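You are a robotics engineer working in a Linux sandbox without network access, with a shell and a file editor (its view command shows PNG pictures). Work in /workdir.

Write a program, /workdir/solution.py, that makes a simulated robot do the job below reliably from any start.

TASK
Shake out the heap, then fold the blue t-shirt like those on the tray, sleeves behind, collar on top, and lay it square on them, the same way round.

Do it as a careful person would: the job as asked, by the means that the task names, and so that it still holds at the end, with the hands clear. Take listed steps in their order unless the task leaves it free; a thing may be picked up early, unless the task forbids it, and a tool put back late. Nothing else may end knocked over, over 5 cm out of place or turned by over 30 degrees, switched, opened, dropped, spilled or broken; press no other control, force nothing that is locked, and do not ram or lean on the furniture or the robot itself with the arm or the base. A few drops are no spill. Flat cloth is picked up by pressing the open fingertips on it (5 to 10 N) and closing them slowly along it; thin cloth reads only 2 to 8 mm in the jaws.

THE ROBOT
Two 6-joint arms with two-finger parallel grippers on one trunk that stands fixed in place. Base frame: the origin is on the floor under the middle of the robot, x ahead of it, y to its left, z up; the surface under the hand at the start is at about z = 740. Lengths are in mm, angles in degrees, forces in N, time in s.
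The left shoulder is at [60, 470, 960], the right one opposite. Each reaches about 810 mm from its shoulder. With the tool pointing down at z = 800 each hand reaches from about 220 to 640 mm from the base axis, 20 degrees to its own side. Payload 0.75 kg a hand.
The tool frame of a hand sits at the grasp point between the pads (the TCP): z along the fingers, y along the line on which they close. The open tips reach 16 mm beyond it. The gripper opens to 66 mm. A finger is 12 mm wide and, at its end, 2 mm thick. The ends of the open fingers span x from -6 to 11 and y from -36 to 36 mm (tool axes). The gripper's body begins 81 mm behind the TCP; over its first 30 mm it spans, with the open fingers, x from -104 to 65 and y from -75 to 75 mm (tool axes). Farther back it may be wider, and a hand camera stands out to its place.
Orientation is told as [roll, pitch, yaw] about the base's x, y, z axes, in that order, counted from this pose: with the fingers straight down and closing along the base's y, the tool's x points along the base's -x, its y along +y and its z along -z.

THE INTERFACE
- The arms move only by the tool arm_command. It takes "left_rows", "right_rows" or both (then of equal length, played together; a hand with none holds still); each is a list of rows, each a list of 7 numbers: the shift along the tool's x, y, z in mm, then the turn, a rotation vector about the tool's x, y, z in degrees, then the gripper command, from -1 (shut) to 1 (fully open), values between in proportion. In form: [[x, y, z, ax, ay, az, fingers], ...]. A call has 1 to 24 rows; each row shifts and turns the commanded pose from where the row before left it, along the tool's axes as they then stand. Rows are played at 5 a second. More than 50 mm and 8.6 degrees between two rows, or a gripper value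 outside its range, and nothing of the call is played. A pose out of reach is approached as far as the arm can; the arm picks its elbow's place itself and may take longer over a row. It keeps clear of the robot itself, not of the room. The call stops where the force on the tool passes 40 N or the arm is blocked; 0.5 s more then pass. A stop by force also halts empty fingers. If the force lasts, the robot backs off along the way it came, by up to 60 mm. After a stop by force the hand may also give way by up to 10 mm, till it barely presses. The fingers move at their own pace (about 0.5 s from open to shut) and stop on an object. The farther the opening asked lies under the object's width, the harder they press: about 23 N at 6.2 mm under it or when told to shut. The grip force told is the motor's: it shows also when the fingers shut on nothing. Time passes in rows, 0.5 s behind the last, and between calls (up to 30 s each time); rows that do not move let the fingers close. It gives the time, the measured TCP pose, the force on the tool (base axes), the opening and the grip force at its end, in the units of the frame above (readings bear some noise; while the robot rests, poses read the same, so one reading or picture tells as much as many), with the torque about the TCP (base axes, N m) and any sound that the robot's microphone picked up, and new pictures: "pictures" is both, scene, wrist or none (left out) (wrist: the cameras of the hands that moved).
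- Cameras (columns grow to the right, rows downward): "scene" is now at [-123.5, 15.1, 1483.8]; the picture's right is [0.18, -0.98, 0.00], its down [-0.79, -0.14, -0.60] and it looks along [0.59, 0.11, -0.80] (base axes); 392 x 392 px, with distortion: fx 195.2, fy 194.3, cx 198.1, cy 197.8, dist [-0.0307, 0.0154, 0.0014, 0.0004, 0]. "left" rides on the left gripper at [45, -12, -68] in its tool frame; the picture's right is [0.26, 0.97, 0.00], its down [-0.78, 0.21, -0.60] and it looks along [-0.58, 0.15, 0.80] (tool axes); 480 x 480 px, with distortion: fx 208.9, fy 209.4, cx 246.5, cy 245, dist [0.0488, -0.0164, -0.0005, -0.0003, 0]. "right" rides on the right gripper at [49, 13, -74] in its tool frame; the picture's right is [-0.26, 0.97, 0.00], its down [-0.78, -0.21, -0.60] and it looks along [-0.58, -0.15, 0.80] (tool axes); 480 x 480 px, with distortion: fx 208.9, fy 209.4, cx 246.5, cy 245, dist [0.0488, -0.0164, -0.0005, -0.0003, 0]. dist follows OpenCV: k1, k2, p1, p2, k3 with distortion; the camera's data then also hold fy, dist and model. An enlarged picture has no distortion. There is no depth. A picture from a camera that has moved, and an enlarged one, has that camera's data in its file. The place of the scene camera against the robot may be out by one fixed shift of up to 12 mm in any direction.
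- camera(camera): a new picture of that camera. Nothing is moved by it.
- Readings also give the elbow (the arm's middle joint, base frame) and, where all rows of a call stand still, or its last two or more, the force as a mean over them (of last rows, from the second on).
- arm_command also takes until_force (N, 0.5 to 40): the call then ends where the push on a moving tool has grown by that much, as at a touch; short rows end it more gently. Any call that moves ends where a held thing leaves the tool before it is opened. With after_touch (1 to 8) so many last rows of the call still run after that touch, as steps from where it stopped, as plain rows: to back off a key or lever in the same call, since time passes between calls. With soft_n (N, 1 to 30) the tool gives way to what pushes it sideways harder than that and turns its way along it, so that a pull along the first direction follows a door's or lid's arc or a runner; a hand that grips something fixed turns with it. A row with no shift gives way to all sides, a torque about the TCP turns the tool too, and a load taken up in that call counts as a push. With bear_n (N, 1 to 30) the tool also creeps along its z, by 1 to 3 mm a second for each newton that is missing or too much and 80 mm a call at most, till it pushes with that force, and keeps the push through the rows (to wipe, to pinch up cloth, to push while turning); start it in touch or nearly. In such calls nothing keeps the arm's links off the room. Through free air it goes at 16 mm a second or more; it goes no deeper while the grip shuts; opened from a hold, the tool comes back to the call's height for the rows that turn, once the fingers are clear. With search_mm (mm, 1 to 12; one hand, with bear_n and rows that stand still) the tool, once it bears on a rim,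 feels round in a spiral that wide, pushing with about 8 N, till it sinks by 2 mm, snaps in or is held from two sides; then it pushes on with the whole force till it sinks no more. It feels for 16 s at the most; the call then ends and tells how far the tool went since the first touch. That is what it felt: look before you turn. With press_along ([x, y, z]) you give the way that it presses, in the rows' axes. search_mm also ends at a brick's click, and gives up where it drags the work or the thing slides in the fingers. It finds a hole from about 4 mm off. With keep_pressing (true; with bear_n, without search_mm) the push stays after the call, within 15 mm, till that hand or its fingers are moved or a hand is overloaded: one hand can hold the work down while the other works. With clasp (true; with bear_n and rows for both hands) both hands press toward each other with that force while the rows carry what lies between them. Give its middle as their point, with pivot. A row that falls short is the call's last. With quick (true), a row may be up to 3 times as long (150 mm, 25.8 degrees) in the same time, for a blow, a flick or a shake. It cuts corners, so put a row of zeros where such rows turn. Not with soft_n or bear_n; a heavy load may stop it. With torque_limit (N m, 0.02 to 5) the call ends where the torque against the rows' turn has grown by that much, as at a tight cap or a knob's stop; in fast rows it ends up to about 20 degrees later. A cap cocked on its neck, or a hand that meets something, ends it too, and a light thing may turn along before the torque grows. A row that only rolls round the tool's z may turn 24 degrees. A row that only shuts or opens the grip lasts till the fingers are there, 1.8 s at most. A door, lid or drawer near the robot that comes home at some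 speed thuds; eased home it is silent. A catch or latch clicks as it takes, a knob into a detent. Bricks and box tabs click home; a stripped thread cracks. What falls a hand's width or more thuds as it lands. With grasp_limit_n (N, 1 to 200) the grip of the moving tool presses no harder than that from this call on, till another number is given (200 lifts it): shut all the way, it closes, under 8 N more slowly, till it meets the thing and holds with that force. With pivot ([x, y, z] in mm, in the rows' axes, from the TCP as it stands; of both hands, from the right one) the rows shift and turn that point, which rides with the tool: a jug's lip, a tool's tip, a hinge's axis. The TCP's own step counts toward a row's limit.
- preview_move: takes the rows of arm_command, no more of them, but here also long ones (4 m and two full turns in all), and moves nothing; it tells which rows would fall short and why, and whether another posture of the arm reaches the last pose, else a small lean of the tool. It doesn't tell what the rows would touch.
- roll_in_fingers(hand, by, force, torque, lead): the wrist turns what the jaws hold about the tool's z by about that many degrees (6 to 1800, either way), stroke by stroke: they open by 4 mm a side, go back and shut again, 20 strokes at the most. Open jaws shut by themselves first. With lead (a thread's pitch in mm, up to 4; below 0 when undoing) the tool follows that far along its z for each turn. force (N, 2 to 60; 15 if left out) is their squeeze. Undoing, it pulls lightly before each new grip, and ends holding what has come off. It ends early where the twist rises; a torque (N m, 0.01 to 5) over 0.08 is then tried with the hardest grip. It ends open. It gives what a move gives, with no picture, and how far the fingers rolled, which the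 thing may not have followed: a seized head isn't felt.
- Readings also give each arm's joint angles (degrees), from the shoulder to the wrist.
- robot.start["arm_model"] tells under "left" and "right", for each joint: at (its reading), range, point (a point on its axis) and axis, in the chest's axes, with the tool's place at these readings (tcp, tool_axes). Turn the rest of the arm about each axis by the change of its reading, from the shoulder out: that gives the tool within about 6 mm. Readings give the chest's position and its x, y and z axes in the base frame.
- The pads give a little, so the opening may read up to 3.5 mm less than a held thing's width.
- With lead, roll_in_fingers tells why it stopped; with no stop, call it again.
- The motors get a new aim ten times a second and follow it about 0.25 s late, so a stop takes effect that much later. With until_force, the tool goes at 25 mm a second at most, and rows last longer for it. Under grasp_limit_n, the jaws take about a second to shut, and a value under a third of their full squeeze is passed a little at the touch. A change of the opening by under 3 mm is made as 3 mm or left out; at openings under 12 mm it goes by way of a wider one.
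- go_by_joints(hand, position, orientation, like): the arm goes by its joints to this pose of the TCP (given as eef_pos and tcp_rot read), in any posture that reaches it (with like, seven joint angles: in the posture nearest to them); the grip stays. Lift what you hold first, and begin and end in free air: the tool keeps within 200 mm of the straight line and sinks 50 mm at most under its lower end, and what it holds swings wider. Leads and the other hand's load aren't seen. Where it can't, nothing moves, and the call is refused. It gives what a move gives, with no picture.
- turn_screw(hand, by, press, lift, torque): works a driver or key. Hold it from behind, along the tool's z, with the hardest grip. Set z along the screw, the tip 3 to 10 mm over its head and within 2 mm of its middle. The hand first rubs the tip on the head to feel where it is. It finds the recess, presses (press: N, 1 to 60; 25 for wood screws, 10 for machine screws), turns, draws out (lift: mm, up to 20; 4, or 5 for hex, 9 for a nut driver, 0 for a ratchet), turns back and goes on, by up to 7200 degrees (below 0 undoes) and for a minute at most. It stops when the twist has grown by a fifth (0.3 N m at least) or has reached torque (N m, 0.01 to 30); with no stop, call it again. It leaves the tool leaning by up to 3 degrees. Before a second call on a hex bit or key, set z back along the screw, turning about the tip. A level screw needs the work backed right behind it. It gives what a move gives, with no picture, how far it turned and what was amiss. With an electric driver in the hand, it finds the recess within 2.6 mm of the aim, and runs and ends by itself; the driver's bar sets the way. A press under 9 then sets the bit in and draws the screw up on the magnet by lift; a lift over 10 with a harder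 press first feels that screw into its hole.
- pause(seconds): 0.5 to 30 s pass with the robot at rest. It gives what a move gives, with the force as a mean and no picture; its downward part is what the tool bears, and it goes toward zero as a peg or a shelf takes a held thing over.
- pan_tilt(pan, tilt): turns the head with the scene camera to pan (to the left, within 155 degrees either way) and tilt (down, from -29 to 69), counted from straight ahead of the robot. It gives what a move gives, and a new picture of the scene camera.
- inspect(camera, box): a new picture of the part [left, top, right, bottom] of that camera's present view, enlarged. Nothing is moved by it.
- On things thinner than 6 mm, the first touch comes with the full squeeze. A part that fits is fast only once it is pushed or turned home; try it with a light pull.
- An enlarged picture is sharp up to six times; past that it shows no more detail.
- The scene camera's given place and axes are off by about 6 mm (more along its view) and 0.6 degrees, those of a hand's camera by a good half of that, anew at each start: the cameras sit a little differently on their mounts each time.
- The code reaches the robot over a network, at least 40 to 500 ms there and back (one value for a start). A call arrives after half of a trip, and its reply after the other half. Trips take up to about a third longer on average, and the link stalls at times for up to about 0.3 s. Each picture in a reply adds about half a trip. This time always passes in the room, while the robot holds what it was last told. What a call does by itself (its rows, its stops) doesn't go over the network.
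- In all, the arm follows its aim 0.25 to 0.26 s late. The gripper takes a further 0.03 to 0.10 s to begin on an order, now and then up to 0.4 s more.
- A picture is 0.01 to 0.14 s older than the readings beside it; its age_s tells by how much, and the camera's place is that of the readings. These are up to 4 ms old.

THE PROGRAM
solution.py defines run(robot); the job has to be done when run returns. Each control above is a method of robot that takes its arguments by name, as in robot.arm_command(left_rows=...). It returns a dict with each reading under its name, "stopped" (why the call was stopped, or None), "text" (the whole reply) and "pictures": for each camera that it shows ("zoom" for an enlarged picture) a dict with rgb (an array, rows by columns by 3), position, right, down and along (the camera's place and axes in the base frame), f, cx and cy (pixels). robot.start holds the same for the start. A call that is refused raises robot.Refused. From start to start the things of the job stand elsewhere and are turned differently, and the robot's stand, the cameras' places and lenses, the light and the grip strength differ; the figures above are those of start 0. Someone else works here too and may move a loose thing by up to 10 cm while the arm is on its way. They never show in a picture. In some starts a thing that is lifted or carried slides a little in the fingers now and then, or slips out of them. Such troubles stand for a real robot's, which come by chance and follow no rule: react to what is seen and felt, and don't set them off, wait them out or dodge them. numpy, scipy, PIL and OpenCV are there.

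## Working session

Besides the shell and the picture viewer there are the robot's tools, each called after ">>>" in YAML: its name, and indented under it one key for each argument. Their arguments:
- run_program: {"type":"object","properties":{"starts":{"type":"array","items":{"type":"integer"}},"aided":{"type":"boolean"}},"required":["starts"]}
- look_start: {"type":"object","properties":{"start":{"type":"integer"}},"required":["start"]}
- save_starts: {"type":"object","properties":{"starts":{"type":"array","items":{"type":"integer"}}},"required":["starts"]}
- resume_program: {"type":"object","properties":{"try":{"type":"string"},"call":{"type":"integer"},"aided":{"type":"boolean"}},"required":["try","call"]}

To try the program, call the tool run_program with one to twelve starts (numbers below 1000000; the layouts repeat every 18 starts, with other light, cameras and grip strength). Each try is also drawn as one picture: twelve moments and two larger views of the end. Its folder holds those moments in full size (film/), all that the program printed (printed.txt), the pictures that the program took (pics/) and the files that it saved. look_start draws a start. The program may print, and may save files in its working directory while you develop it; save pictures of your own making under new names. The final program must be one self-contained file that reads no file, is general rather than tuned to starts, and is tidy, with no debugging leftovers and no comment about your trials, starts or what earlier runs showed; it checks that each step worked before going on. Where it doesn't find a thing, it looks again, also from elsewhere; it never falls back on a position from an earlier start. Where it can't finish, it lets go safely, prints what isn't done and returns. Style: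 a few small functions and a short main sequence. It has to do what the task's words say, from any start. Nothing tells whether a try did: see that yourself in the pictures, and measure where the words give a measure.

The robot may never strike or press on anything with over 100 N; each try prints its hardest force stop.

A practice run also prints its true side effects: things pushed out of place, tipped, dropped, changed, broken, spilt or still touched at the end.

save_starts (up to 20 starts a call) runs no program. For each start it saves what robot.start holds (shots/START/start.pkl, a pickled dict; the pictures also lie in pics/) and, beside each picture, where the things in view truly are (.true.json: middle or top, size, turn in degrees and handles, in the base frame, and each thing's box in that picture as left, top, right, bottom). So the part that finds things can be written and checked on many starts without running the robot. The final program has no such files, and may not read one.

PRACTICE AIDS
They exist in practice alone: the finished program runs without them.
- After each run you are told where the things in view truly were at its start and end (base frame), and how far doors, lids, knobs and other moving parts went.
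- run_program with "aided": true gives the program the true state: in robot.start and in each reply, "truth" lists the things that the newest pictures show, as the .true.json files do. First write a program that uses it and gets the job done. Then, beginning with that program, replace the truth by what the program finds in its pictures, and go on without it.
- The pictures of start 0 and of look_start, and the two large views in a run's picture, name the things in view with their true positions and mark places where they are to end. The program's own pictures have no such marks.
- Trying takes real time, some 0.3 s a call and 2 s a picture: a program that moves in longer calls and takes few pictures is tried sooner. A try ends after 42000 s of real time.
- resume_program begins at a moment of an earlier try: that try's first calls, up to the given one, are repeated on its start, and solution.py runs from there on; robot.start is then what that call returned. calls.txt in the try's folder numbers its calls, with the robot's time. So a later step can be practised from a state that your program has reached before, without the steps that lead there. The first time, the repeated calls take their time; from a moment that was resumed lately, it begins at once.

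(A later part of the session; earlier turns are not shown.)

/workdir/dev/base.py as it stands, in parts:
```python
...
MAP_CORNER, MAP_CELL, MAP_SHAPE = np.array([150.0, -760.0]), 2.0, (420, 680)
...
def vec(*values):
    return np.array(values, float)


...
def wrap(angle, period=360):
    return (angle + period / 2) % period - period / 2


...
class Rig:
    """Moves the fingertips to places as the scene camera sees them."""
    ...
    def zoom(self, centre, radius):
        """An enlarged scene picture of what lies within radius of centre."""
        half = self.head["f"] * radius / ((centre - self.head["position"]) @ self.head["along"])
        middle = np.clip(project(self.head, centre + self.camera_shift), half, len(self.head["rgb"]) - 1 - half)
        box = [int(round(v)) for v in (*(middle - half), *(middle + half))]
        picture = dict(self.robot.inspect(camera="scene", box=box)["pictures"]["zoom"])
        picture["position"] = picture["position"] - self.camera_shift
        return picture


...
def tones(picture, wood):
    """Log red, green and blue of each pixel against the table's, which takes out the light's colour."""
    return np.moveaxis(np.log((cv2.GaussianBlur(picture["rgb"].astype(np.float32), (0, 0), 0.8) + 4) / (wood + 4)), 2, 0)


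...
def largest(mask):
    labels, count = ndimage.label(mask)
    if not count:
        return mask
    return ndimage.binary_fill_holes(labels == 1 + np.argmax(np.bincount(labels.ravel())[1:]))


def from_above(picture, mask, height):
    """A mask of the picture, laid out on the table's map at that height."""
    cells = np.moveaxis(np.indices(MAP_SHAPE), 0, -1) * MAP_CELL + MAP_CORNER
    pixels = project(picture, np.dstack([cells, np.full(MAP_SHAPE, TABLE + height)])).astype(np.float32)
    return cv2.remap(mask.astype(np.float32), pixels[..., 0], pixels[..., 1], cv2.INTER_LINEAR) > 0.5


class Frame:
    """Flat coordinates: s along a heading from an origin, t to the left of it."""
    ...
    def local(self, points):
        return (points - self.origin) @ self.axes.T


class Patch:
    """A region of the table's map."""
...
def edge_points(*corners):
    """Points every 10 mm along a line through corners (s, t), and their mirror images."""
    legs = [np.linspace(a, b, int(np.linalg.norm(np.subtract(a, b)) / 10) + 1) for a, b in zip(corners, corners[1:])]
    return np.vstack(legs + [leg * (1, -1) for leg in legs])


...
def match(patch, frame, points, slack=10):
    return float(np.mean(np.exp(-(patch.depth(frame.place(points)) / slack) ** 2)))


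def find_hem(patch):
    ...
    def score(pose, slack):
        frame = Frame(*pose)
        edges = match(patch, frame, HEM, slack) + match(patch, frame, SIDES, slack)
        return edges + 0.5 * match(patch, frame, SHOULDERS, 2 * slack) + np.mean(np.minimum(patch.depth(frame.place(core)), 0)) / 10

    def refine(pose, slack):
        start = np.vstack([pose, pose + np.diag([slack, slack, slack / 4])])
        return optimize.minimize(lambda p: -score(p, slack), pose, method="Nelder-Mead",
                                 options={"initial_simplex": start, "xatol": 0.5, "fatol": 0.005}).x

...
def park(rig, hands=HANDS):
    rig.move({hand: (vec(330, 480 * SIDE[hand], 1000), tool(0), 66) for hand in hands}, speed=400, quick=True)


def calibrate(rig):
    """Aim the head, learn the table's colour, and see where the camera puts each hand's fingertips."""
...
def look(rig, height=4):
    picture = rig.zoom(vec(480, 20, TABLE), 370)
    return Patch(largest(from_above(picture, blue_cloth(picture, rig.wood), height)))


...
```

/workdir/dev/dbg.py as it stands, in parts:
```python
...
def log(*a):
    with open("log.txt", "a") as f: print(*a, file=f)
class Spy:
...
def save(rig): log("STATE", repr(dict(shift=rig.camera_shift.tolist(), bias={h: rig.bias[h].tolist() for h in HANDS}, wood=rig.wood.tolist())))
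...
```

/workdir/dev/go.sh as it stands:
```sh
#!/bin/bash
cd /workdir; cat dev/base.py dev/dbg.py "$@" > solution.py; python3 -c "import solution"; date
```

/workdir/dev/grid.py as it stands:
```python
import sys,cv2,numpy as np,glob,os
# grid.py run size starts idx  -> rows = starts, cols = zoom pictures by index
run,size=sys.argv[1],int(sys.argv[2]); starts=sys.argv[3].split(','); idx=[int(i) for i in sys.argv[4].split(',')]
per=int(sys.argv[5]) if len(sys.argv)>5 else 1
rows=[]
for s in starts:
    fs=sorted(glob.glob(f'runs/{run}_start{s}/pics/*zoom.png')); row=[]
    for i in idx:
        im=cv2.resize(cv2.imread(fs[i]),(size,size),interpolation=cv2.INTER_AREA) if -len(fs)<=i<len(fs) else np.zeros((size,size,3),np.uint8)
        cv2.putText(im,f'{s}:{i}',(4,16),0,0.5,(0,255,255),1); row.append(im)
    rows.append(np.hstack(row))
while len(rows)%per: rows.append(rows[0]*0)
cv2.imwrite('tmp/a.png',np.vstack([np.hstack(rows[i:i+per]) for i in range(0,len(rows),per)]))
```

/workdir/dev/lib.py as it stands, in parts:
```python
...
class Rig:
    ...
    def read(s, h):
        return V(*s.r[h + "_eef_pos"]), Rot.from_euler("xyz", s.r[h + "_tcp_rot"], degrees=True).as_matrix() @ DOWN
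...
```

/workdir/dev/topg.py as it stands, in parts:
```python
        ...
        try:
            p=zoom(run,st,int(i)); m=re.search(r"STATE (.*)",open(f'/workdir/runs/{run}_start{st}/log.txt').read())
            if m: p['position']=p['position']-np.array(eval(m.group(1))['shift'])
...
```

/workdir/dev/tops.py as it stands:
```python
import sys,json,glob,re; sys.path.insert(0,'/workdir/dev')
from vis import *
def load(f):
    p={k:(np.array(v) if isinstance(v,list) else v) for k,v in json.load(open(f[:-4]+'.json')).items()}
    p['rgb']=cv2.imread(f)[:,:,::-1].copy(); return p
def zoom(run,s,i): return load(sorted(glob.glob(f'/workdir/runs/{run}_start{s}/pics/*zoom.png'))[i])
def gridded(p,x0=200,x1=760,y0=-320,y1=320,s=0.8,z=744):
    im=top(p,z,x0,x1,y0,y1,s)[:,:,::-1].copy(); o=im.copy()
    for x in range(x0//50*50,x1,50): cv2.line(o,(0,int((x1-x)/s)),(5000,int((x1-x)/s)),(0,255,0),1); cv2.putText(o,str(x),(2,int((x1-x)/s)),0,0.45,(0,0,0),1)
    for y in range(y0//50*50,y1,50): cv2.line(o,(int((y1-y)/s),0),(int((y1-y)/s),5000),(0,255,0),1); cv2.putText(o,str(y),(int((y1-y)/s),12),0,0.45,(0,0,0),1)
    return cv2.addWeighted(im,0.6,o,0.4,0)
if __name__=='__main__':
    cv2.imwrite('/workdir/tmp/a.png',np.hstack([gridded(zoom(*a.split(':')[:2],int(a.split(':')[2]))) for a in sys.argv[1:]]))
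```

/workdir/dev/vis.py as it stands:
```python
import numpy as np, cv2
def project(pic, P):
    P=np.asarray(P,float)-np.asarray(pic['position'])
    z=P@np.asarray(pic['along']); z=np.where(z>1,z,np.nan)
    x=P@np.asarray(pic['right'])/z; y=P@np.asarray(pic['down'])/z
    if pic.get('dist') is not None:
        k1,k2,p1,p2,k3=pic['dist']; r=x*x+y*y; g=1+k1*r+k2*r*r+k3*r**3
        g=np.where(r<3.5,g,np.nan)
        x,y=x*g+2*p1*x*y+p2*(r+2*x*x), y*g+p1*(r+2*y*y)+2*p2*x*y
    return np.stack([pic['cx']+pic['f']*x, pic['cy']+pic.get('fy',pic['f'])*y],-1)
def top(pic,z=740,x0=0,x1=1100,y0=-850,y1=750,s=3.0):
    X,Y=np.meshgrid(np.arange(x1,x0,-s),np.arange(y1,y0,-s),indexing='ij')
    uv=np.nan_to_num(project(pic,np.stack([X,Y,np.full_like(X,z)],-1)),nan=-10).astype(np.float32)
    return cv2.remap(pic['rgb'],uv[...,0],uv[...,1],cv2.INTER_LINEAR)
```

View /workdir/tmp/a.png

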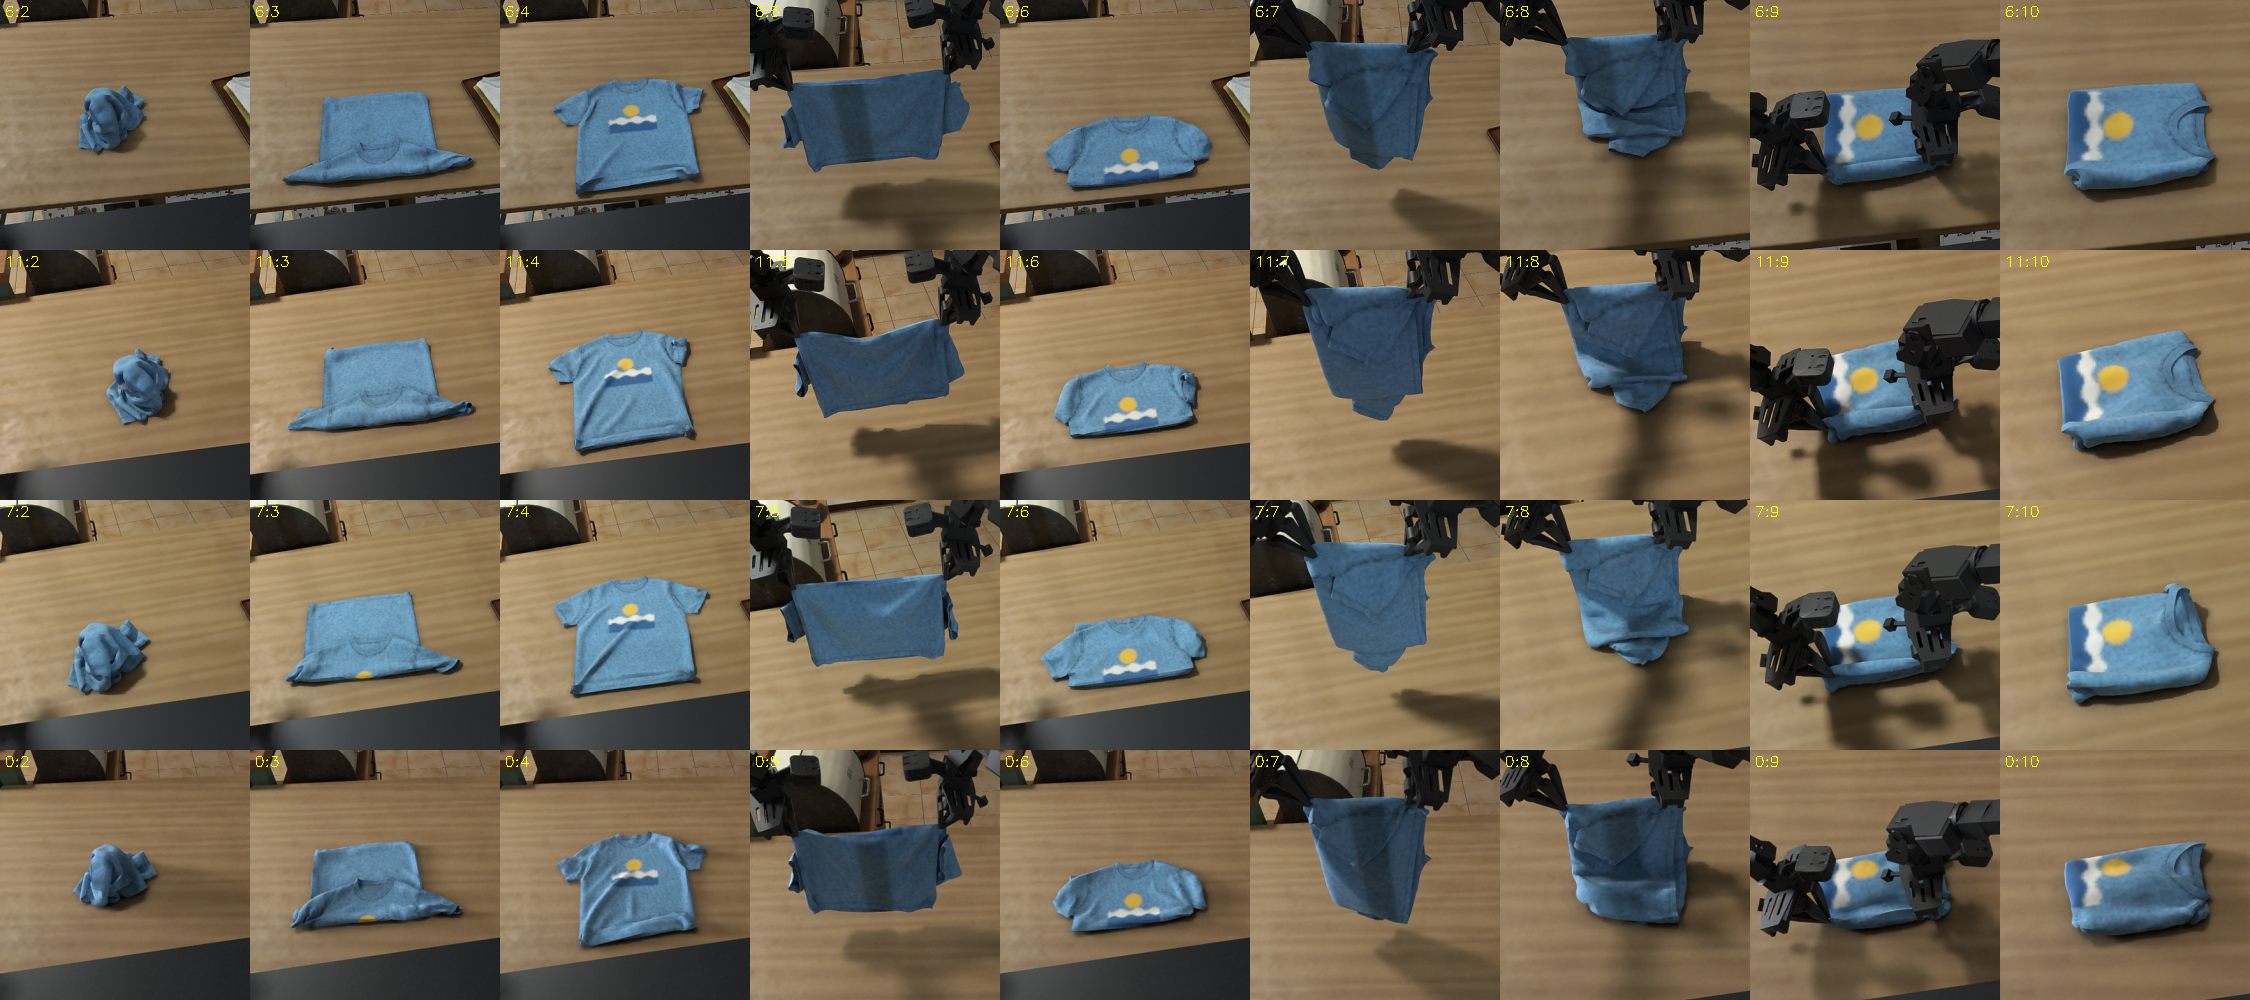

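```bash
cd /workdir && python3 dev/grid.py 012 400 3,4,7,10 2,3,4,5 && python3 - <<'E'
import json
for s in range(18):
    T=json.load(open(f'shots/{s}/pics/000_scene.true.json'))['things']
    print(s,[(t['name'][:12],t['centre'][:2],t.get('yaw')) for t in T if 'yellow' not in t['name'] and 'blue' not in t['name']])
print([t for t in T if 'blue' in t['name']])
E
grep -A3 -i "true\|end" runs/013_start6/printed.txt | head -5
```

```text
0 []
1 []
2 []
3 [('folded white', [441.0, -440.0], -65.0), ('linen tray', [443.0, -434.0], -67.0)]
4 [('folded white', [459.0, -394.0], -86.0), ('linen tray', [464.0, -389.0], -87.0)]
5 [('folded white', [395.0, -456.0], -77.0), ('linen tray', [399.0, -450.0], -79.0)]
6 [('folded white', [500.0, -411.0], -78.0), ('linen tray', [504.0, -405.0], -79.0)]
7 []
8 []
9 [('folded white', [351.0, -532.0], -71.0), ('linen tray', [355.0, -526.0], -72.0)]
10 [('folded white', [463.0, -448.0], -98.0), ('linen tray', [469.0, -444.0], -100.0)]
11 []
12 []
13 [('folded white', [401.0, -447.0], -107.0), ('linen tray', [407.0, -444.0], -108.0)]
14 [('folded white', [355.0, -390.0], -73.0), ('linen tray', [358.0, -384.0], -74.0)]
15 []
16 []
17 []
[{'name': 'blue t-shirt', 'centre': [518.0, 25.0, 774.0], 'corners': [[416.0, 72.0, 746.0], [576.0, -86.0, 752.0], [619.0, -26.0, 776.0], [441.0, 118.0, 744.0]], 'top_z': 857.0, 'own_corners': [[439.0, 12.0, 741.0], [510.0, 28.0, 741.0], [573.0, -70.0, 741.0], [459.0, 97.0, 741.0]], 'lies_open': 0.2, 'neck': [607.0, 8.0, 748.0], 'box': [209, 155, 253, 190]}]
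```

View /workdir/tmp/a.png

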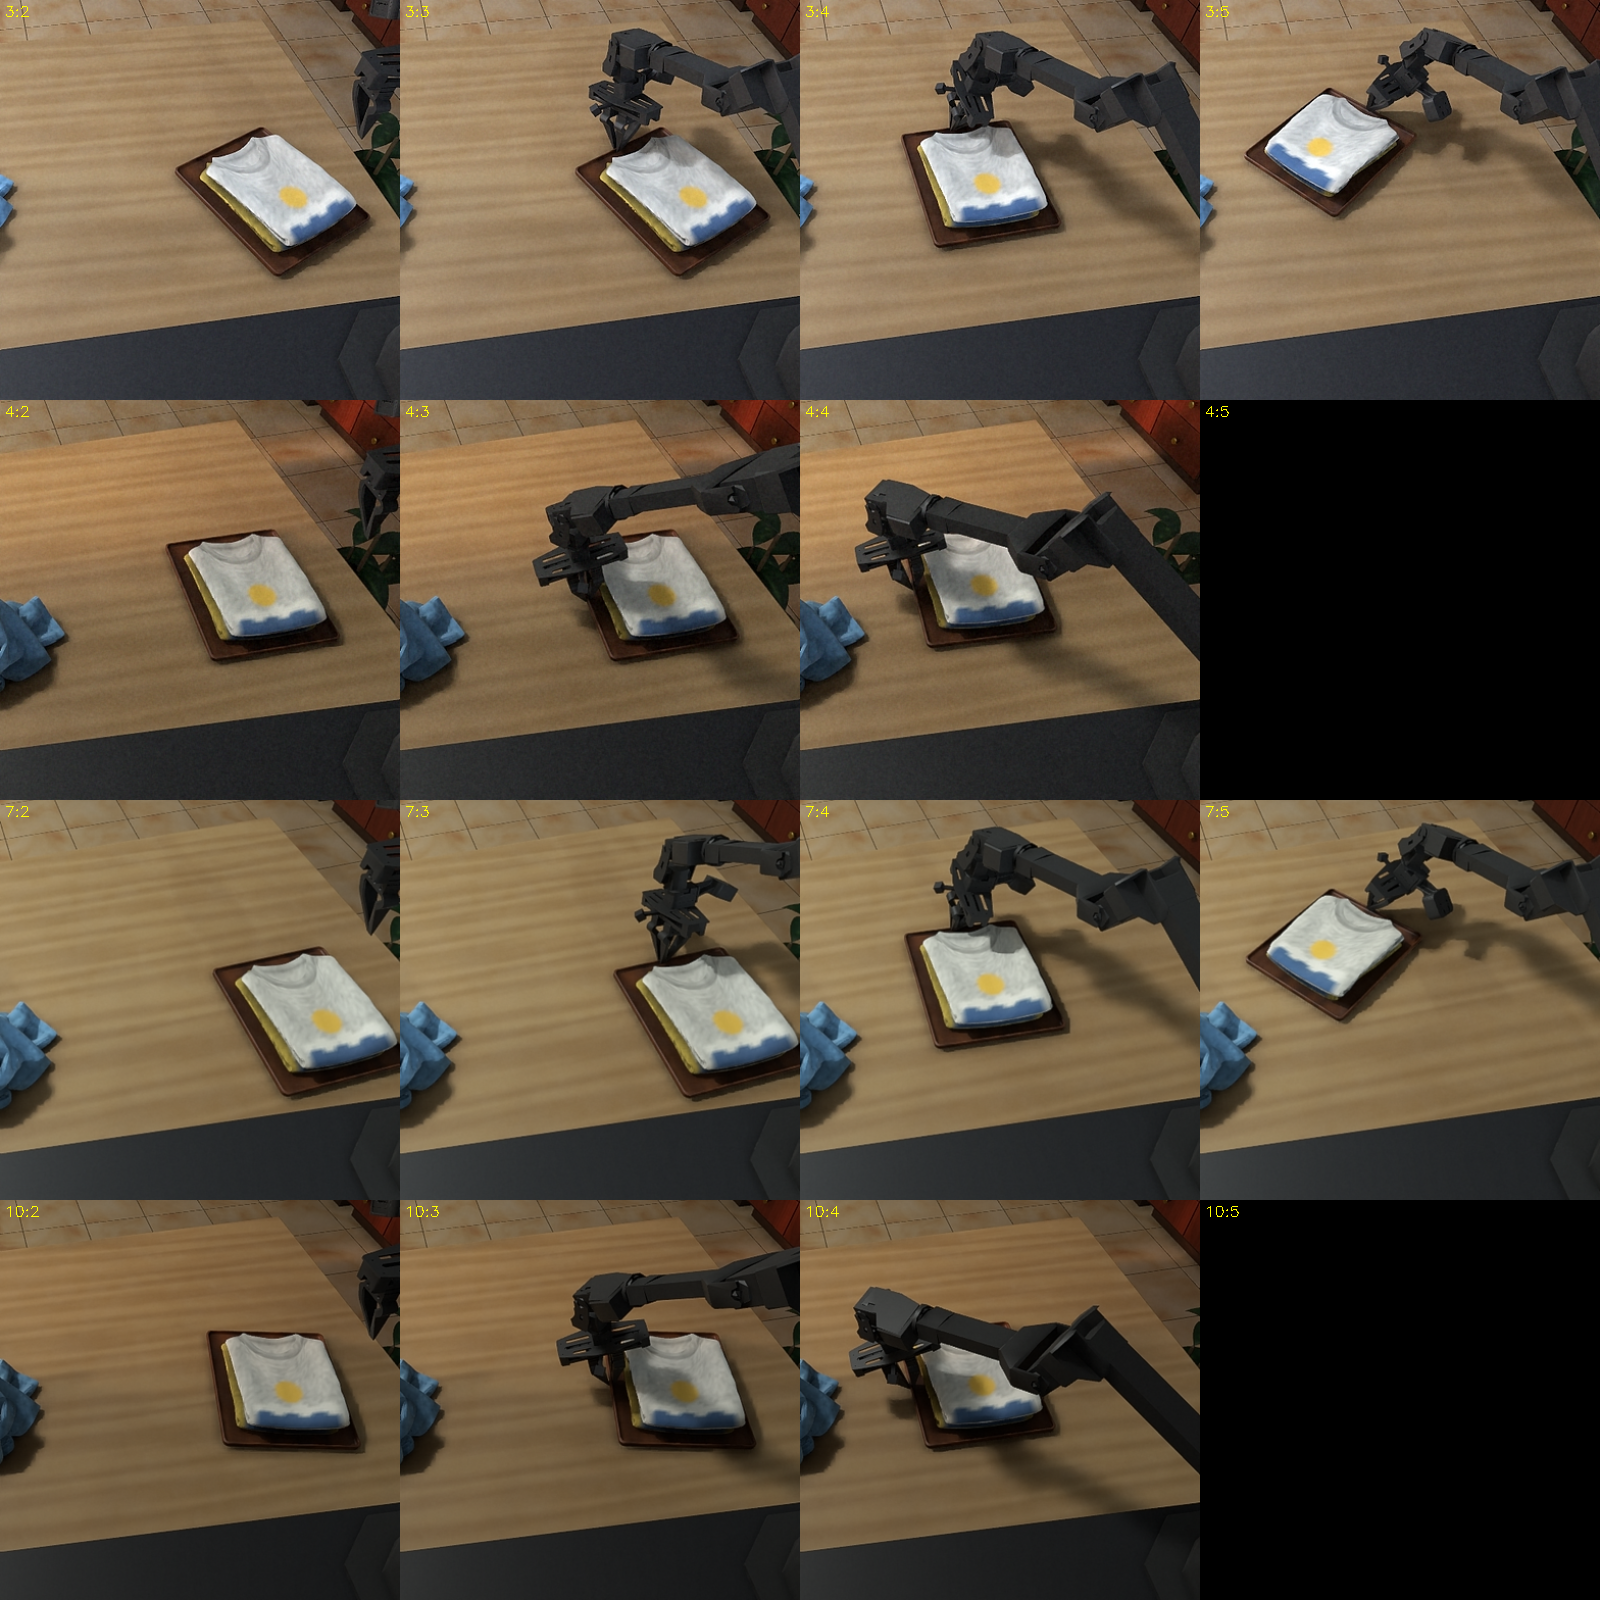

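```bash
cd /workdir && cat > dev/e8.py <<'E'
def run(robot):
    rig = Rig(Spy(robot))
    calibrate(rig); save(rig); park(rig)
    rig.zoom(vec(460, -400, 750), 340)
    t = rig.robot.truth["linen tray"]; w = rig.robot.truth["folded white t-shirt"]; y = rig.robot.truth.get("folded yellow t-shirt")
    rig.zoom(vec(*t["centre"]), 200)
    log("TRAY", repr([t["centre"], t["yaw"], w["centre"], w["yaw"]])); log(t, w, y)
    look(rig)
E
dev/go.sh dev/e8.py; grep -h "heap\|bear" runs/013_start1/log.txt runs/013_start2/log.txt runs/013_start6/log.txt| head -30 | cut -c1-250; grep -h "zoom2" runs/013_start[126]/log.txt; python3 dev/topg.py 013 1,2,6 2 300 680 -260 200 0.8
```

```text
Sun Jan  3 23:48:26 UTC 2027
STEP open_heap after call 5
heap [[413.0, 14.0], [547.0, -170.0]]
  .9 t=13.4 bear l [410.9, 12.6, 763.6] [-0.1, -5.5, -52.4] F[-4.4, 3.8, 4.2] o=50.0 r [546.6, -169.4, 759.5] [0.3, -4.8, 31.3] F[-6.7, -3.5, 6.1] o=50.0
  .10 t=15.7 bear l [412.7, 11.1, 762.4] [0.0, -6.0, -52.6] F[-5.2, 5.7, 9.4] o=3.1 r [544.7, -164.1, 757.7] [0.5, -4.8, 31.7] F[-12.6, -6.2, 8.7] o=0.0
STEP open_heap after call 5
heap [[402.0, -13.0], [555.0, -187.0]]
  .9 t=12.7 bear l [406.0, -10.2, 760.0] [0.0, -5.1, -54.6] F[-5.6, 8.5, 2.7] o=49.8 r [549.2, -184.7, 756.8] [0.4, -5.0, 29.6] F[-4.1, -2.9, 3.1] o=50.0
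  .10 t=19.5 bear l [406.6, -17.1, 757.0] [0.0, -6.3, -54.9] F[-3.1, 5.0, 7.4] o=2.5 r [556.0, -193.5, 756.1] [0.0, -5.0, 28.9] F[-5.9, -5.5, 8.4] o=0.0
STEP open_heap after call 5
heap [[426.0, 143.0], [569.0, -30.0]]
  .9 t=10.4 bear l [428.6, 137.6, 761.0] [-0.1, -5.4, -41.2] F[-1.1, 0.0, 2.9] o=49.6 r [567.3, -26.2, 763.6] [0.6, -30.5, 40.2] F[-9.9, -9.3, 7.1] o=49.6
  .10 t=13.4 bear l [429.0, 133.3, 756.2] [0.0, -6.1, -42.0] F[-2.4, 2.1, 8.0] o=2.8 r [570.1, -19.6, 763.5] [0.4, -31.2, 40.8] F[-10.3, -8.8, 8.6] o=2.4
  .26 t=37.2 bear l [584.6, 154.5, 756.4] [-0.1, -9.3, -30.4] F[-12.9, 8.1, 7.3] o=39.6 r [571.8, -119.0, 761.6] [0.1, -14.4, 23.8] F[-10.0, -7.1, 8.7] o=39.8
  .27 t=43.9 bear l [585.5, 150.4, 757.1] [-0.5, -9.6, -30.5] F[-12.8, 6.7, 8.0] o=4.4 r [571.3, -113.9, 762.0] [0.0, -14.8, 23.9] F[-8.4, -3.8, 7.9] o=4.8
  .38 t=66.6 bear l [450.1, 143.9, 756.7] [0.2, -4.6, -90.1] F[-0.6, 0.5, 5.5] o=40.0 r [451.4, -152.6, 758.5] [0.1, -4.8, 88.9] F[-3.6, -3.8, 7.9] o=39.8
  .39 t=73.2 bear l [450.7, 142.5, 756.8] [0.2, -4.8, -90.3] F[-5.0, 4.8, 7.9] o=5.4 r [453.3, -151.2, 757.8] [-0.4, -5.2, 89.1] F[-1.9, -2.6, 7.9] o=2.2
  .50 t=90.5 bear l [299.8, -90.9, 759.4] [0.9, -14.9, -6.9] F[-4.8, 15.6, 8.3] o=40.0 r [460.0, -74.3, 758.1] [-0.4, 5.5, 3.7] F[5.0, 2.9, 10.8] o=40.0
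  .51 t=97.2 bear l [300.8, -93.7, 758.9] [0.2, -15.2, -6.9] F[-3.3, 9.4, 9.0] o=3.2 r [460.0, -74.1, 758.6] [-0.2, 5.5, 4.0] F[-4.9, -5.5, 7.5] o=7.0
#6 t=7.2 zoom2 own [[365, -66, 741], [436, -76, 741], [462, -190, 741], [412, 7, 741]] neck [521.0, -128.0, 748.0] open 0.2 top 857.0
#6 t=6.7 zoom2 own [[363, -98, 741], [435, -100, 741], [472, -210, 741], [402, -20, 741]] neck [525.0, -143.0, 748.0] open 0.2 top 857.0
#6 t=5.2 zoom2 own [[418, 42, 741], [487, 62, 741], [555, -33, 741], [433, 128, 741]] neck [586.0, 47.0, 748.0] open 0.2 top 858.0
```

View /workdir/tmp/a.png

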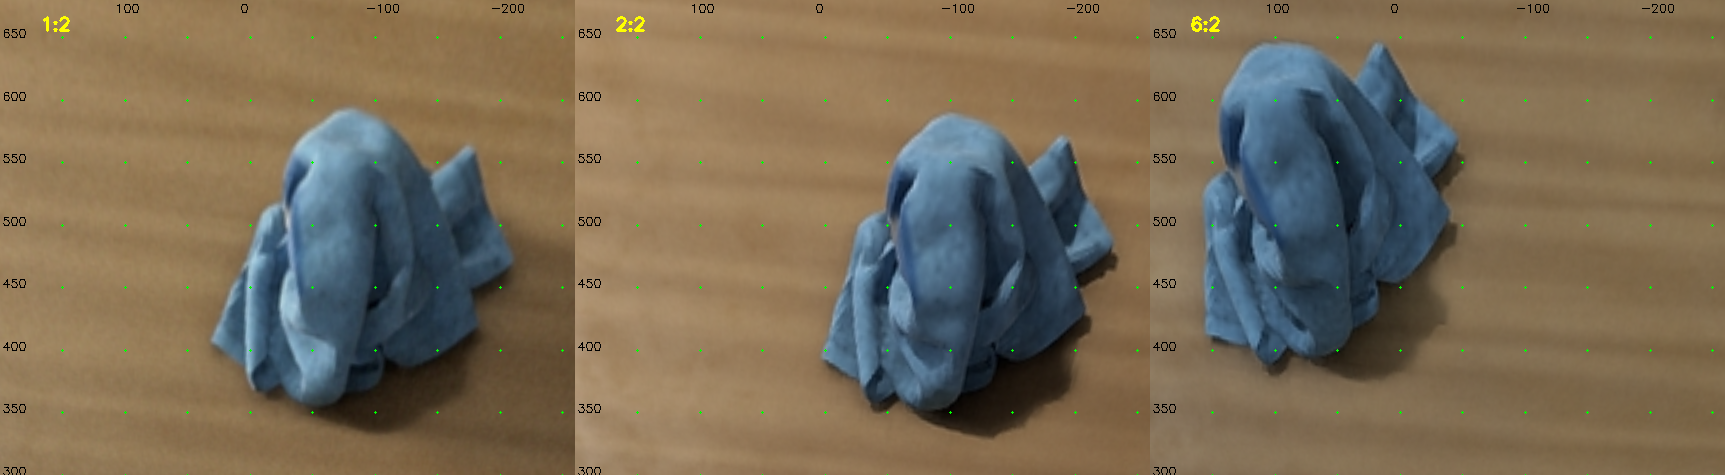

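>>> run_program:
  starts: [0,1,2,5,8,9,11,12,13,15,16,17]
  aided: true

```text
start 0: the program ran to its end; ended at 6 s after 8 calls; force stops 0; side effects: none; picture: runs/014_start0/film.png
truly, at the start (base frame, mm): blue t-shirt middle [459.0, 52.0, 774.0], its own corners (two of the hem, then the upper outer ends) [[384.0, 78.0, 741.0], [453.0, 58.0, 741.0], [461.0, -58.0, 741.0], [442.0, 143.0, 741.0]], the middle of its top edge [529.0, -6.0, 748.0], 20% lying open
truly, at the end (base frame, mm): blue t-shirt middle [459.0, 52.0, 774.0], its own corners (two of the hem, then the upper outer ends) [[384.0, 78.0, 741.0], [453.0, 58.0, 741.0], [461.0, -58.0, 741.0], [442.0, 143.0, 741.0]], the middle of its top edge [529.0, -6.0, 748.0], 20% lying open; folded white t-shirt middle [306.0, -467.0, 776.0], turned -101.0 degrees; folded yellow t-shirt middle [316.0, -470.0, 755.0], turned -103.0 degrees; linen tray middle [312.0, -463.0, 746.0], turned -102.0 degrees

start 1: the program ran to its end; ended at 9 s after 8 calls; force stops 0; side effects: none; picture: runs/014_start1/film.png
truly, at the start (base frame, mm): blue t-shirt middle [443.0, -81.0, 774.0], its own corners (two of the hem, then the upper outer ends) [[365.0, -66.0, 741.0], [436.0, -76.0, 741.0], [462.0, -190.0, 741.0], [412.0, 7.0, 741.0]], the middle of its top edge [521.0, -128.0, 748.0], 20% lying open
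truly, at the end (base frame, mm): blue t-shirt middle [443.0, -81.0, 774.0], its own corners (two of the hem, then the upper outer ends) [[365.0, -66.0, 741.0], [436.0, -76.0, 741.0], [462.0, -190.0, 741.0], [412.0, 7.0, 741.0]], the middle of its top edge [521.0, -128.0, 748.0], 20% lying open; folded white t-shirt middle [445.0, -539.0, 776.0], turned -74.0 degrees; folded yellow t-shirt middle [454.0, -531.0, 755.0], turned -77.0 degrees; linen tray middle [449.0, -533.0, 746.0], turned -75.0 degrees

start 2: the program ran to its end; ended at 8 s after 8 calls; force stops 0; side effects: none; picture: runs/014_start2/film.png
truly, at the start (base frame, mm): blue t-shirt middle [443.0, -104.0, 774.0], its own corners (two of the hem, then the upper outer ends) [[363.0, -98.0, 741.0], [435.0, -100.0, 741.0], [472.0, -210.0, 741.0], [402.0, -20.0, 741.0]], the middle of its top edge [525.0, -143.0, 748.0], 20% lying open
truly, at the end (base frame, mm): blue t-shirt middle [443.0, -104.0, 774.0], its own corners (two of the hem, then the upper outer ends) [[363.0, -98.0, 741.0], [435.0, -100.0, 741.0], [472.0, -210.0, 741.0], [402.0, -20.0, 741.0]], the middle of its top edge [525.0, -143.0, 748.0], 20% lying open; folded white t-shirt middle [350.0, -544.0, 776.0], turned -81.0 degrees; folded yellow t-shirt middle [361.0, -532.0, 755.0], turned -84.0 degrees; linen tray middle [354.0, -538.0, 746.0], turned -83.0 degrees

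start 5: the program ran to its end; ended at 6 s after 8 calls; force stops 0; side effects: none; picture: runs/014_start5/film.png
truly, at the start (base frame, mm): blue t-shirt middle [372.0, 30.0, 774.0], its own corners (two of the hem, then the upper outer ends) [[293.0, 18.0, 741.0], [364.0, 33.0, 741.0], [427.0, -65.0, 741.0], [313.0, 103.0, 741.0]], the middle of its top edge [461.0, 13.0, 748.0], 20% lying open; folded white t-shirt middle [395.0, -456.0, 776.0], turned -77.0 degrees; folded yellow t-shirt middle [406.0, -443.0, 755.0], turned -80.0 degrees; linen tray middle [399.0, -450.0, 746.0], turned -79.0 degrees
truly, at the end (base frame, mm): blue t-shirt middle [372.0, 30.0, 774.0], its own corners (two of the hem, then the upper outer ends) [[293.0, 18.0, 741.0], [364.0, 33.0, 741.0], [427.0, -65.0, 741.0], [313.0, 103.0, 741.0]], the middle of its top edge [461.0, 13.0, 748.0], 20% lying open; folded white t-shirt middle [395.0, -456.0, 776.0], turned -77.0 degrees; folded yellow t-shirt middle [406.0, -443.0, 755.0], turned -80.0 degrees; linen tray middle [399.0, -450.0, 746.0], turned -79.0 degrees

start 8: the program ran to its end; ended at 9 s after 8 calls; force stops 0; side effects: none; picture: runs/014_start8/film.png
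truly, at the start (base frame, mm): blue t-shirt middle [412.0, 107.0, 774.0], its own corners (two of the hem, then the upper outer ends) [[345.0, 62.0, 741.0], [403.0, 106.0, 741.0], [501.0, 43.0, 741.0], [327.0, 148.0, 741.0]], the middle of its top edge [500.0, 128.0, 748.0], 20% lying open
truly, at the end (base frame, mm): blue t-shirt middle [412.0, 107.0, 774.0], its own corners (two of the hem, then the upper outer ends) [[345.0, 62.0, 741.0], [403.0, 106.0, 741.0], [501.0, 43.0, 741.0], [327.0, 148.0, 741.0]], the middle of its top edge [500.0, 128.0, 748.0], 20% lying open; folded white t-shirt middle [360.0, -420.0, 776.0], turned -86.0 degrees; folded yellow t-shirt middle [370.0, -419.0, 755.0], turned -89.0 degrees; linen tray middle [365.0, -416.0, 746.0], turned -88.0 degrees

start 9: the program ran to its end; ended at 5 s after 8 calls; force stops 0; side effects: none; picture: runs/014_start9/film.png
truly, at the start (base frame, mm): blue t-shirt middle [386.0, -59.0, 774.0], its own corners (two of the hem, then the upper outer ends) [[306.0, -57.0, 741.0], [378.0, -55.0, 741.0], [422.0, -163.0, 741.0], [341.0, 23.0, 741.0]], the middle of its top edge [470.0, -93.0, 748.0], 20% lying open; folded white t-shirt middle [351.0, -532.0, 776.0], turned -71.0 degrees; folded yellow t-shirt middle [360.0, -521.0, 755.0], turned -73.0 degrees; linen tray middle [355.0, -526.0, 746.0], turned -72.0 degrees
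truly, at the end (base frame, mm): blue t-shirt middle [386.0, -59.0, 774.0], its own corners (two of the hem, then the upper outer ends) [[306.0, -57.0, 741.0], [378.0, -55.0, 741.0], [422.0, -163.0, 741.0], [341.0, 23.0, 741.0]], the middle of its top edge [470.0, -93.0, 748.0], 20% lying open; folded white t-shirt middle [351.0, -532.0, 776.0], turned -71.0 degrees; folded yellow t-shirt middle [360.0, -521.0, 755.0], turned -73.0 degrees; linen tray middle [355.0, -526.0, 746.0], turned -72.0 degrees

start 11: the program ran to its end; ended at 6 s after 8 calls; force stops 0; side effects: none; picture: runs/014_start11/film.png
truly, at the start (base frame, mm): blue t-shirt middle [424.0, -12.0, 774.0], its own corners (two of the hem, then the upper outer ends) [[359.0, -58.0, 741.0], [415.0, -13.0, 741.0], [515.0, -74.0, 741.0], [339.0, 27.0, 741.0]], the middle of its top edge [512.0, 11.0, 748.0], 20% lying open
truly, at the end (base frame, mm): blue t-shirt middle [424.0, -12.0, 774.0], its own corners (two of the hem, then the upper outer ends) [[359.0, -58.0, 741.0], [415.0, -13.0, 741.0], [515.0, -74.0, 741.0], [339.0, 27.0, 741.0]], the middle of its top edge [512.0, 11.0, 748.0], 20% lying open; folded white t-shirt middle [463.0, -558.0, 776.0], turned -91.0 degrees; folded yellow t-shirt middle [473.0, -561.0, 755.0], turned -94.0 degrees; linen tray middle [468.0, -554.0, 746.0], turned -93.0 degrees

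start 12: the program ran to its end; ended at 7 s after 8 calls; force stops 0; side effects: none; picture: runs/014_start12/film.png
truly, at the start (base frame, mm): blue t-shirt middle [325.0, -31.0, 774.0], its own corners (two of the hem, then the upper outer ends) [[245.0, -35.0, 741.0], [317.0, -27.0, 741.0], [369.0, -132.0, 741.0], [274.0, 47.0, 741.0]], the middle of its top edge [412.0, -58.0, 748.0], 20% lying open
truly, at the end (base frame, mm): blue t-shirt middle [325.0, -31.0, 774.0], its own corners (two of the hem, then the upper outer ends) [[245.0, -35.0, 741.0], [317.0, -27.0, 741.0], [369.0, -132.0, 741.0], [274.0, 47.0, 741.0]], the middle of its top edge [412.0, -58.0, 748.0], 20% lying open; folded white t-shirt middle [465.0, -514.0, 776.0], turned -87.0 degrees; folded yellow t-shirt middle [475.0, -511.0, 755.0], turned -89.0 degrees; linen tray middle [470.0, -510.0, 746.0], turned -88.0 degrees

start 13: the program ran to its end; ended at 6 s after 8 calls; force stops 0; side effects: none; picture: runs/014_start13/film.png
truly, at the start (base frame, mm): blue t-shirt middle [383.0, 5.0, 774.0], its own corners (two of the hem, then the upper outer ends) [[305.0, -15.0, 741.0], [374.0, 7.0, 741.0], [447.0, -84.0, 741.0], [316.0, 71.0, 741.0]], the middle of its top edge [473.0, -3.0, 748.0], 20% lying open; folded white t-shirt middle [401.0, -447.0, 776.0], turned -107.0 degrees; folded yellow t-shirt middle [410.0, -444.0, 755.0], turned -109.0 degrees; linen tray middle [407.0, -444.0, 746.0], turned -108.0 degrees
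truly, at the end (base frame, mm): blue t-shirt middle [383.0, 5.0, 774.0], its own corners (two of the hem, then the upper outer ends) [[305.0, -15.0, 741.0], [374.0, 7.0, 741.0], [447.0, -84.0, 741.0], [316.0, 71.0, 741.0]], the middle of its top edge [473.0, -3.0, 748.0], 20% lying open; folded white t-shirt middle [401.0, -447.0, 776.0], turned -107.0 degrees; folded yellow t-shirt middle [410.0, -444.0, 755.0], turned -109.0 degrees; linen tray middle [407.0, -444.0, 746.0], turned -108.0 degrees

start 15: the program ran to its end; ended at 5 s after 8 calls; force stops 0; side effects: none; picture: runs/014_start15/film.png
truly, at the start (base frame, mm): blue t-shirt middle [492.0, 83.0, 774.0], its own corners (two of the hem, then the upper outer ends) [[413.0, 68.0, 741.0], [484.0, 85.0, 741.0], [549.0, -11.0, 741.0], [431.0, 153.0, 741.0]], the middle of its top edge [582.0, 67.0, 748.0], 20% lying open
truly, at the end (base frame, mm): blue t-shirt middle [492.0, 83.0, 774.0], its own corners (two of the hem, then the upper outer ends) [[413.0, 68.0, 741.0], [484.0, 85.0, 741.0], [549.0, -11.0, 741.0], [431.0, 153.0, 741.0]], the middle of its top edge [582.0, 67.0, 748.0], 20% lying open; folded white t-shirt middle [433.0, -458.0, 776.0], turned -87.0 degrees; folded yellow t-shirt middle [445.0, -447.0, 755.0], turned -90.0 degrees; linen tray middle [438.0, -453.0, 746.0], turned -88.0 degrees

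start 16: the program ran to its end; ended at 7 s after 8 calls; force stops 0; side effects: none; picture: runs/014_start16/film.png
truly, at the start (base frame, mm): blue t-shirt middle [446.0, 97.0, 774.0], its own corners (two of the hem, then the upper outer ends) [[367.0, 106.0, 741.0], [439.0, 102.0, 741.0], [473.0, -10.0, 741.0], [409.0, 183.0, 741.0]], the middle of its top edge [527.0, 56.0, 748.0], 20% lying open
truly, at the end (base frame, mm): blue t-shirt middle [446.0, 97.0, 774.0], its own corners (two of the hem, then the upper outer ends) [[367.0, 106.0, 741.0], [439.0, 102.0, 741.0], [473.0, -10.0, 741.0], [409.0, 183.0, 741.0]], the middle of its top edge [527.0, 56.0, 748.0], 20% lying open; folded white t-shirt middle [433.0, -373.0, 776.0], turned -65.0 degrees; folded yellow t-shirt middle [440.0, -369.0, 755.0], turned -67.0 degrees; linen tray middle [436.0, -367.0, 746.0], turned -66.0 degrees

start 17: the program ran to its end; ended at 6 s after 8 calls; force stops 0; side effects: none; picture: runs/014_start17/film.png
truly, at the start (base frame, mm): blue t-shirt middle [518.0, 25.0, 774.0], its own corners (two of the hem, then the upper outer ends) [[439.0, 12.0, 741.0], [510.0, 28.0, 741.0], [573.0, -70.0, 741.0], [459.0, 97.0, 741.0]], the middle of its top edge [607.0, 8.0, 748.0], 20% lying open
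truly, at the end (base frame, mm): blue t-shirt middle [518.0, 25.0, 774.0], its own corners (two of the hem, then the upper outer ends) [[439.0, 12.0, 741.0], [510.0, 28.0, 741.0], [573.0, -70.0, 741.0], [459.0, 97.0, 741.0]], the middle of its top edge [607.0, 8.0, 748.0], 20% lying open; folded white t-shirt middle [544.0, -417.0, 776.0], turned -97.0 degrees; folded yellow t-shirt middle [554.0, -417.0, 755.0], turned -99.0 degrees; linen tray middle [550.0, -413.0, 746.0], turned -98.0 degrees
```

```bash
cd /workdir && cat > dev/t_tray.py <<'E'
import sys; sys.path.insert(0,'/workdir/dev')
from tops import zoom
from base import *
import re,glob
def best_frame(score, poses):
    def refine(pose, slack):
        start = np.vstack([pose, pose + np.diag([slack, slack, slack / 4])])
        return optimize.minimize(lambda p: -score(Frame(*p), slack), pose, method="Nelder-Mead",
                                 options={"initial_simplex": start, "xatol": 0.5, "fatol": 0.005}).x
    return max((Frame(*refine(refine(pose, 30), 10)) for pose in poses), key=lambda frame: score(frame, 10))
def hull(mask):
    return cv2.fillConvexPoly(np.zeros(mask.shape, np.uint8), cv2.convexHull(np.argwhere(mask)[:, ::-1].astype(np.int32)), 1) > 0
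RIM = edge_points((-138, 5), (-138, 116), (138, 116), (138, 5))
TOP = edge_points((-117, 5), (-117, 85)), edge_points((-100, 96), (85, 96)), edge_points((104, 85), (116, 50))
TOP=np.vstack(TOP)
ims=[]
for s in (0,1,2,5,8,9,11,12,13,15,16,17):
    L=open(f'runs/014_start{s}/log.txt').read(); st=eval(re.search("STATE (.*)",L).group(1)); T=eval(re.search("TRAY (.*)",L).group(1))
    p=zoom('014',s,2); p['position']=p['position']-st['shift']; wood=vec(*st['wood'])
    r,g,b=tones(p,wood)
    m=(r-g>0.17)&(g<-0.75)&(g-b<0.45)
    M=from_above(p,m,6)
    pt=Patch(hull(largest(ndimage.binary_closing(M,iterations=2))))
    f=best_frame(lambda f,k: match(pt,f,RIM,k),[vec(*pt.centre,a) for a in range(-60,91,30)])
    w=(b-r>0.2)&(b>-0.15)
    W=from_above(p,w,38); cells=np.moveaxis(np.indices(MAP_SHAPE),0,-1)*MAP_CELL+MAP_CORNER
    W&=np.all(np.abs(f.local(cells))<(160,135),-1)
    pw=Patch(largest(ndimage.binary_opening(W,iterations=2)))
    h=best_frame(lambda f,k: match(pw,f,TOP,k),[vec(*f.origin,f.angle)])
    print(s,(f.origin-T[0][:2]).round(),round(wrap(f.angle-T[1]-90,180),1),round(match(pt,f,RIM),2),'|',(h.origin-T[2][:2]).round(),round(wrap(h.angle-T[3]-90,180),1),round(match(pw,h,TOP),2),pw.area,np.median((b-r)[w]).round(2),np.median((r-g)[m]).round(2), np.round(st['bias']['right']))
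    im=p['rgb'][:,:,::-1].copy(); im[m]=(0,0,255); im[w]=im[w]//2+np.uint8([0,127,0]); ims.append(cv2.resize(im,(330,330)))
cv2.imwrite('tmp/a.png',np.vstack([np.hstack(ims[i:i+6]) for i in (0,6)]))
E
python3 dev/t_tray.py; tail -2 runs/014_start0/log.txt | head -1 | cut -c1-900
```

```text
0 [17. -7.] 0.7 0.48 | [ 31. -10.] 4.3 0.61 35628.0 0.38 0.29 [3. 1. 0.]
1 [ 9. -9.] -0.1 0.91 | [22. -6.] 0.9 0.65 36612.0 0.35 0.3 [1. 2. 0.]
2 [15. -7.] -0.0 0.76 | [ 28. -10.] 1.6 0.67 36620.0 0.35 0.32 [3. 1. 0.]
5 [ 15. -10.] 1.2 0.91 | [23. -8.] -0.3 0.66 37352.0 0.35 0.31 [1. 2. 0.]
8 [  4. -10.] -0.1 0.83 | [ 12. -13.] 0.8 0.67 37660.0 0.42 0.37 [ 1. -1.  0.]
9 [  8. -12.] -1.5 0.75 | [ 13. -19.] 1.4 0.75 38912.0 0.41 0.31 [ 1. -4.  0.]
11 [ -3. -19.] 0.0 0.62 | [  6. -27.] -0.8 0.76 39084.0 0.37 0.33 [-0. -3.  0.]
12 [  0. -11.] -0.3 0.59 | [  9. -16.] -0.1 0.73 38828.0 0.41 0.32 [ 1. -1.  0.]
13 [ 8. -6.] -0.1 0.62 | [ 16. -12.] 2.8 0.55 35788.0 0.37 0.34 [0. 4. 0.]
15 [-0. -4.] -0.5 0.7 | [ 9. -7.] 0.2 0.61 37084.0 0.38 0.29 [-1. -4.  0.]
16 [ 5. -1.] -0.2 0.95 | [15.  1.] -0.2 0.63 36848.0 0.42 0.32 [0. 0. 0.]
17 [10. -5.] 0.7 0.6 | [17. -9.] 5.0 0.6 36768.0 0.36 0.37 [2. 0. 0.]
{'name': 'linen tray', 'centre': [312.0, -463.0, 746.0], 'size': [225.0, 270.0, 12.0], 'yaw': -102.0, 'tilt': 0, 'foot_top_z': [740.0, 752.0]} {'name': 'folded white t-shirt', 'centre': [306.0, -467.0, 776.0], 'size': [189.0, 229.0, 21.0], 'yaw': -101.0, 'tilt': 0, 'foot_top_z': [766.0, 787.0]} {'name': 'folded yellow t-shirt', 'centre': [316.0, -470.0, 755.0], 'size': [189.0, 229.0, 21.0], 'yaw': -103.0, 'tilt': 0, 'foot_top_z': [743.0, 767.0]}
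```

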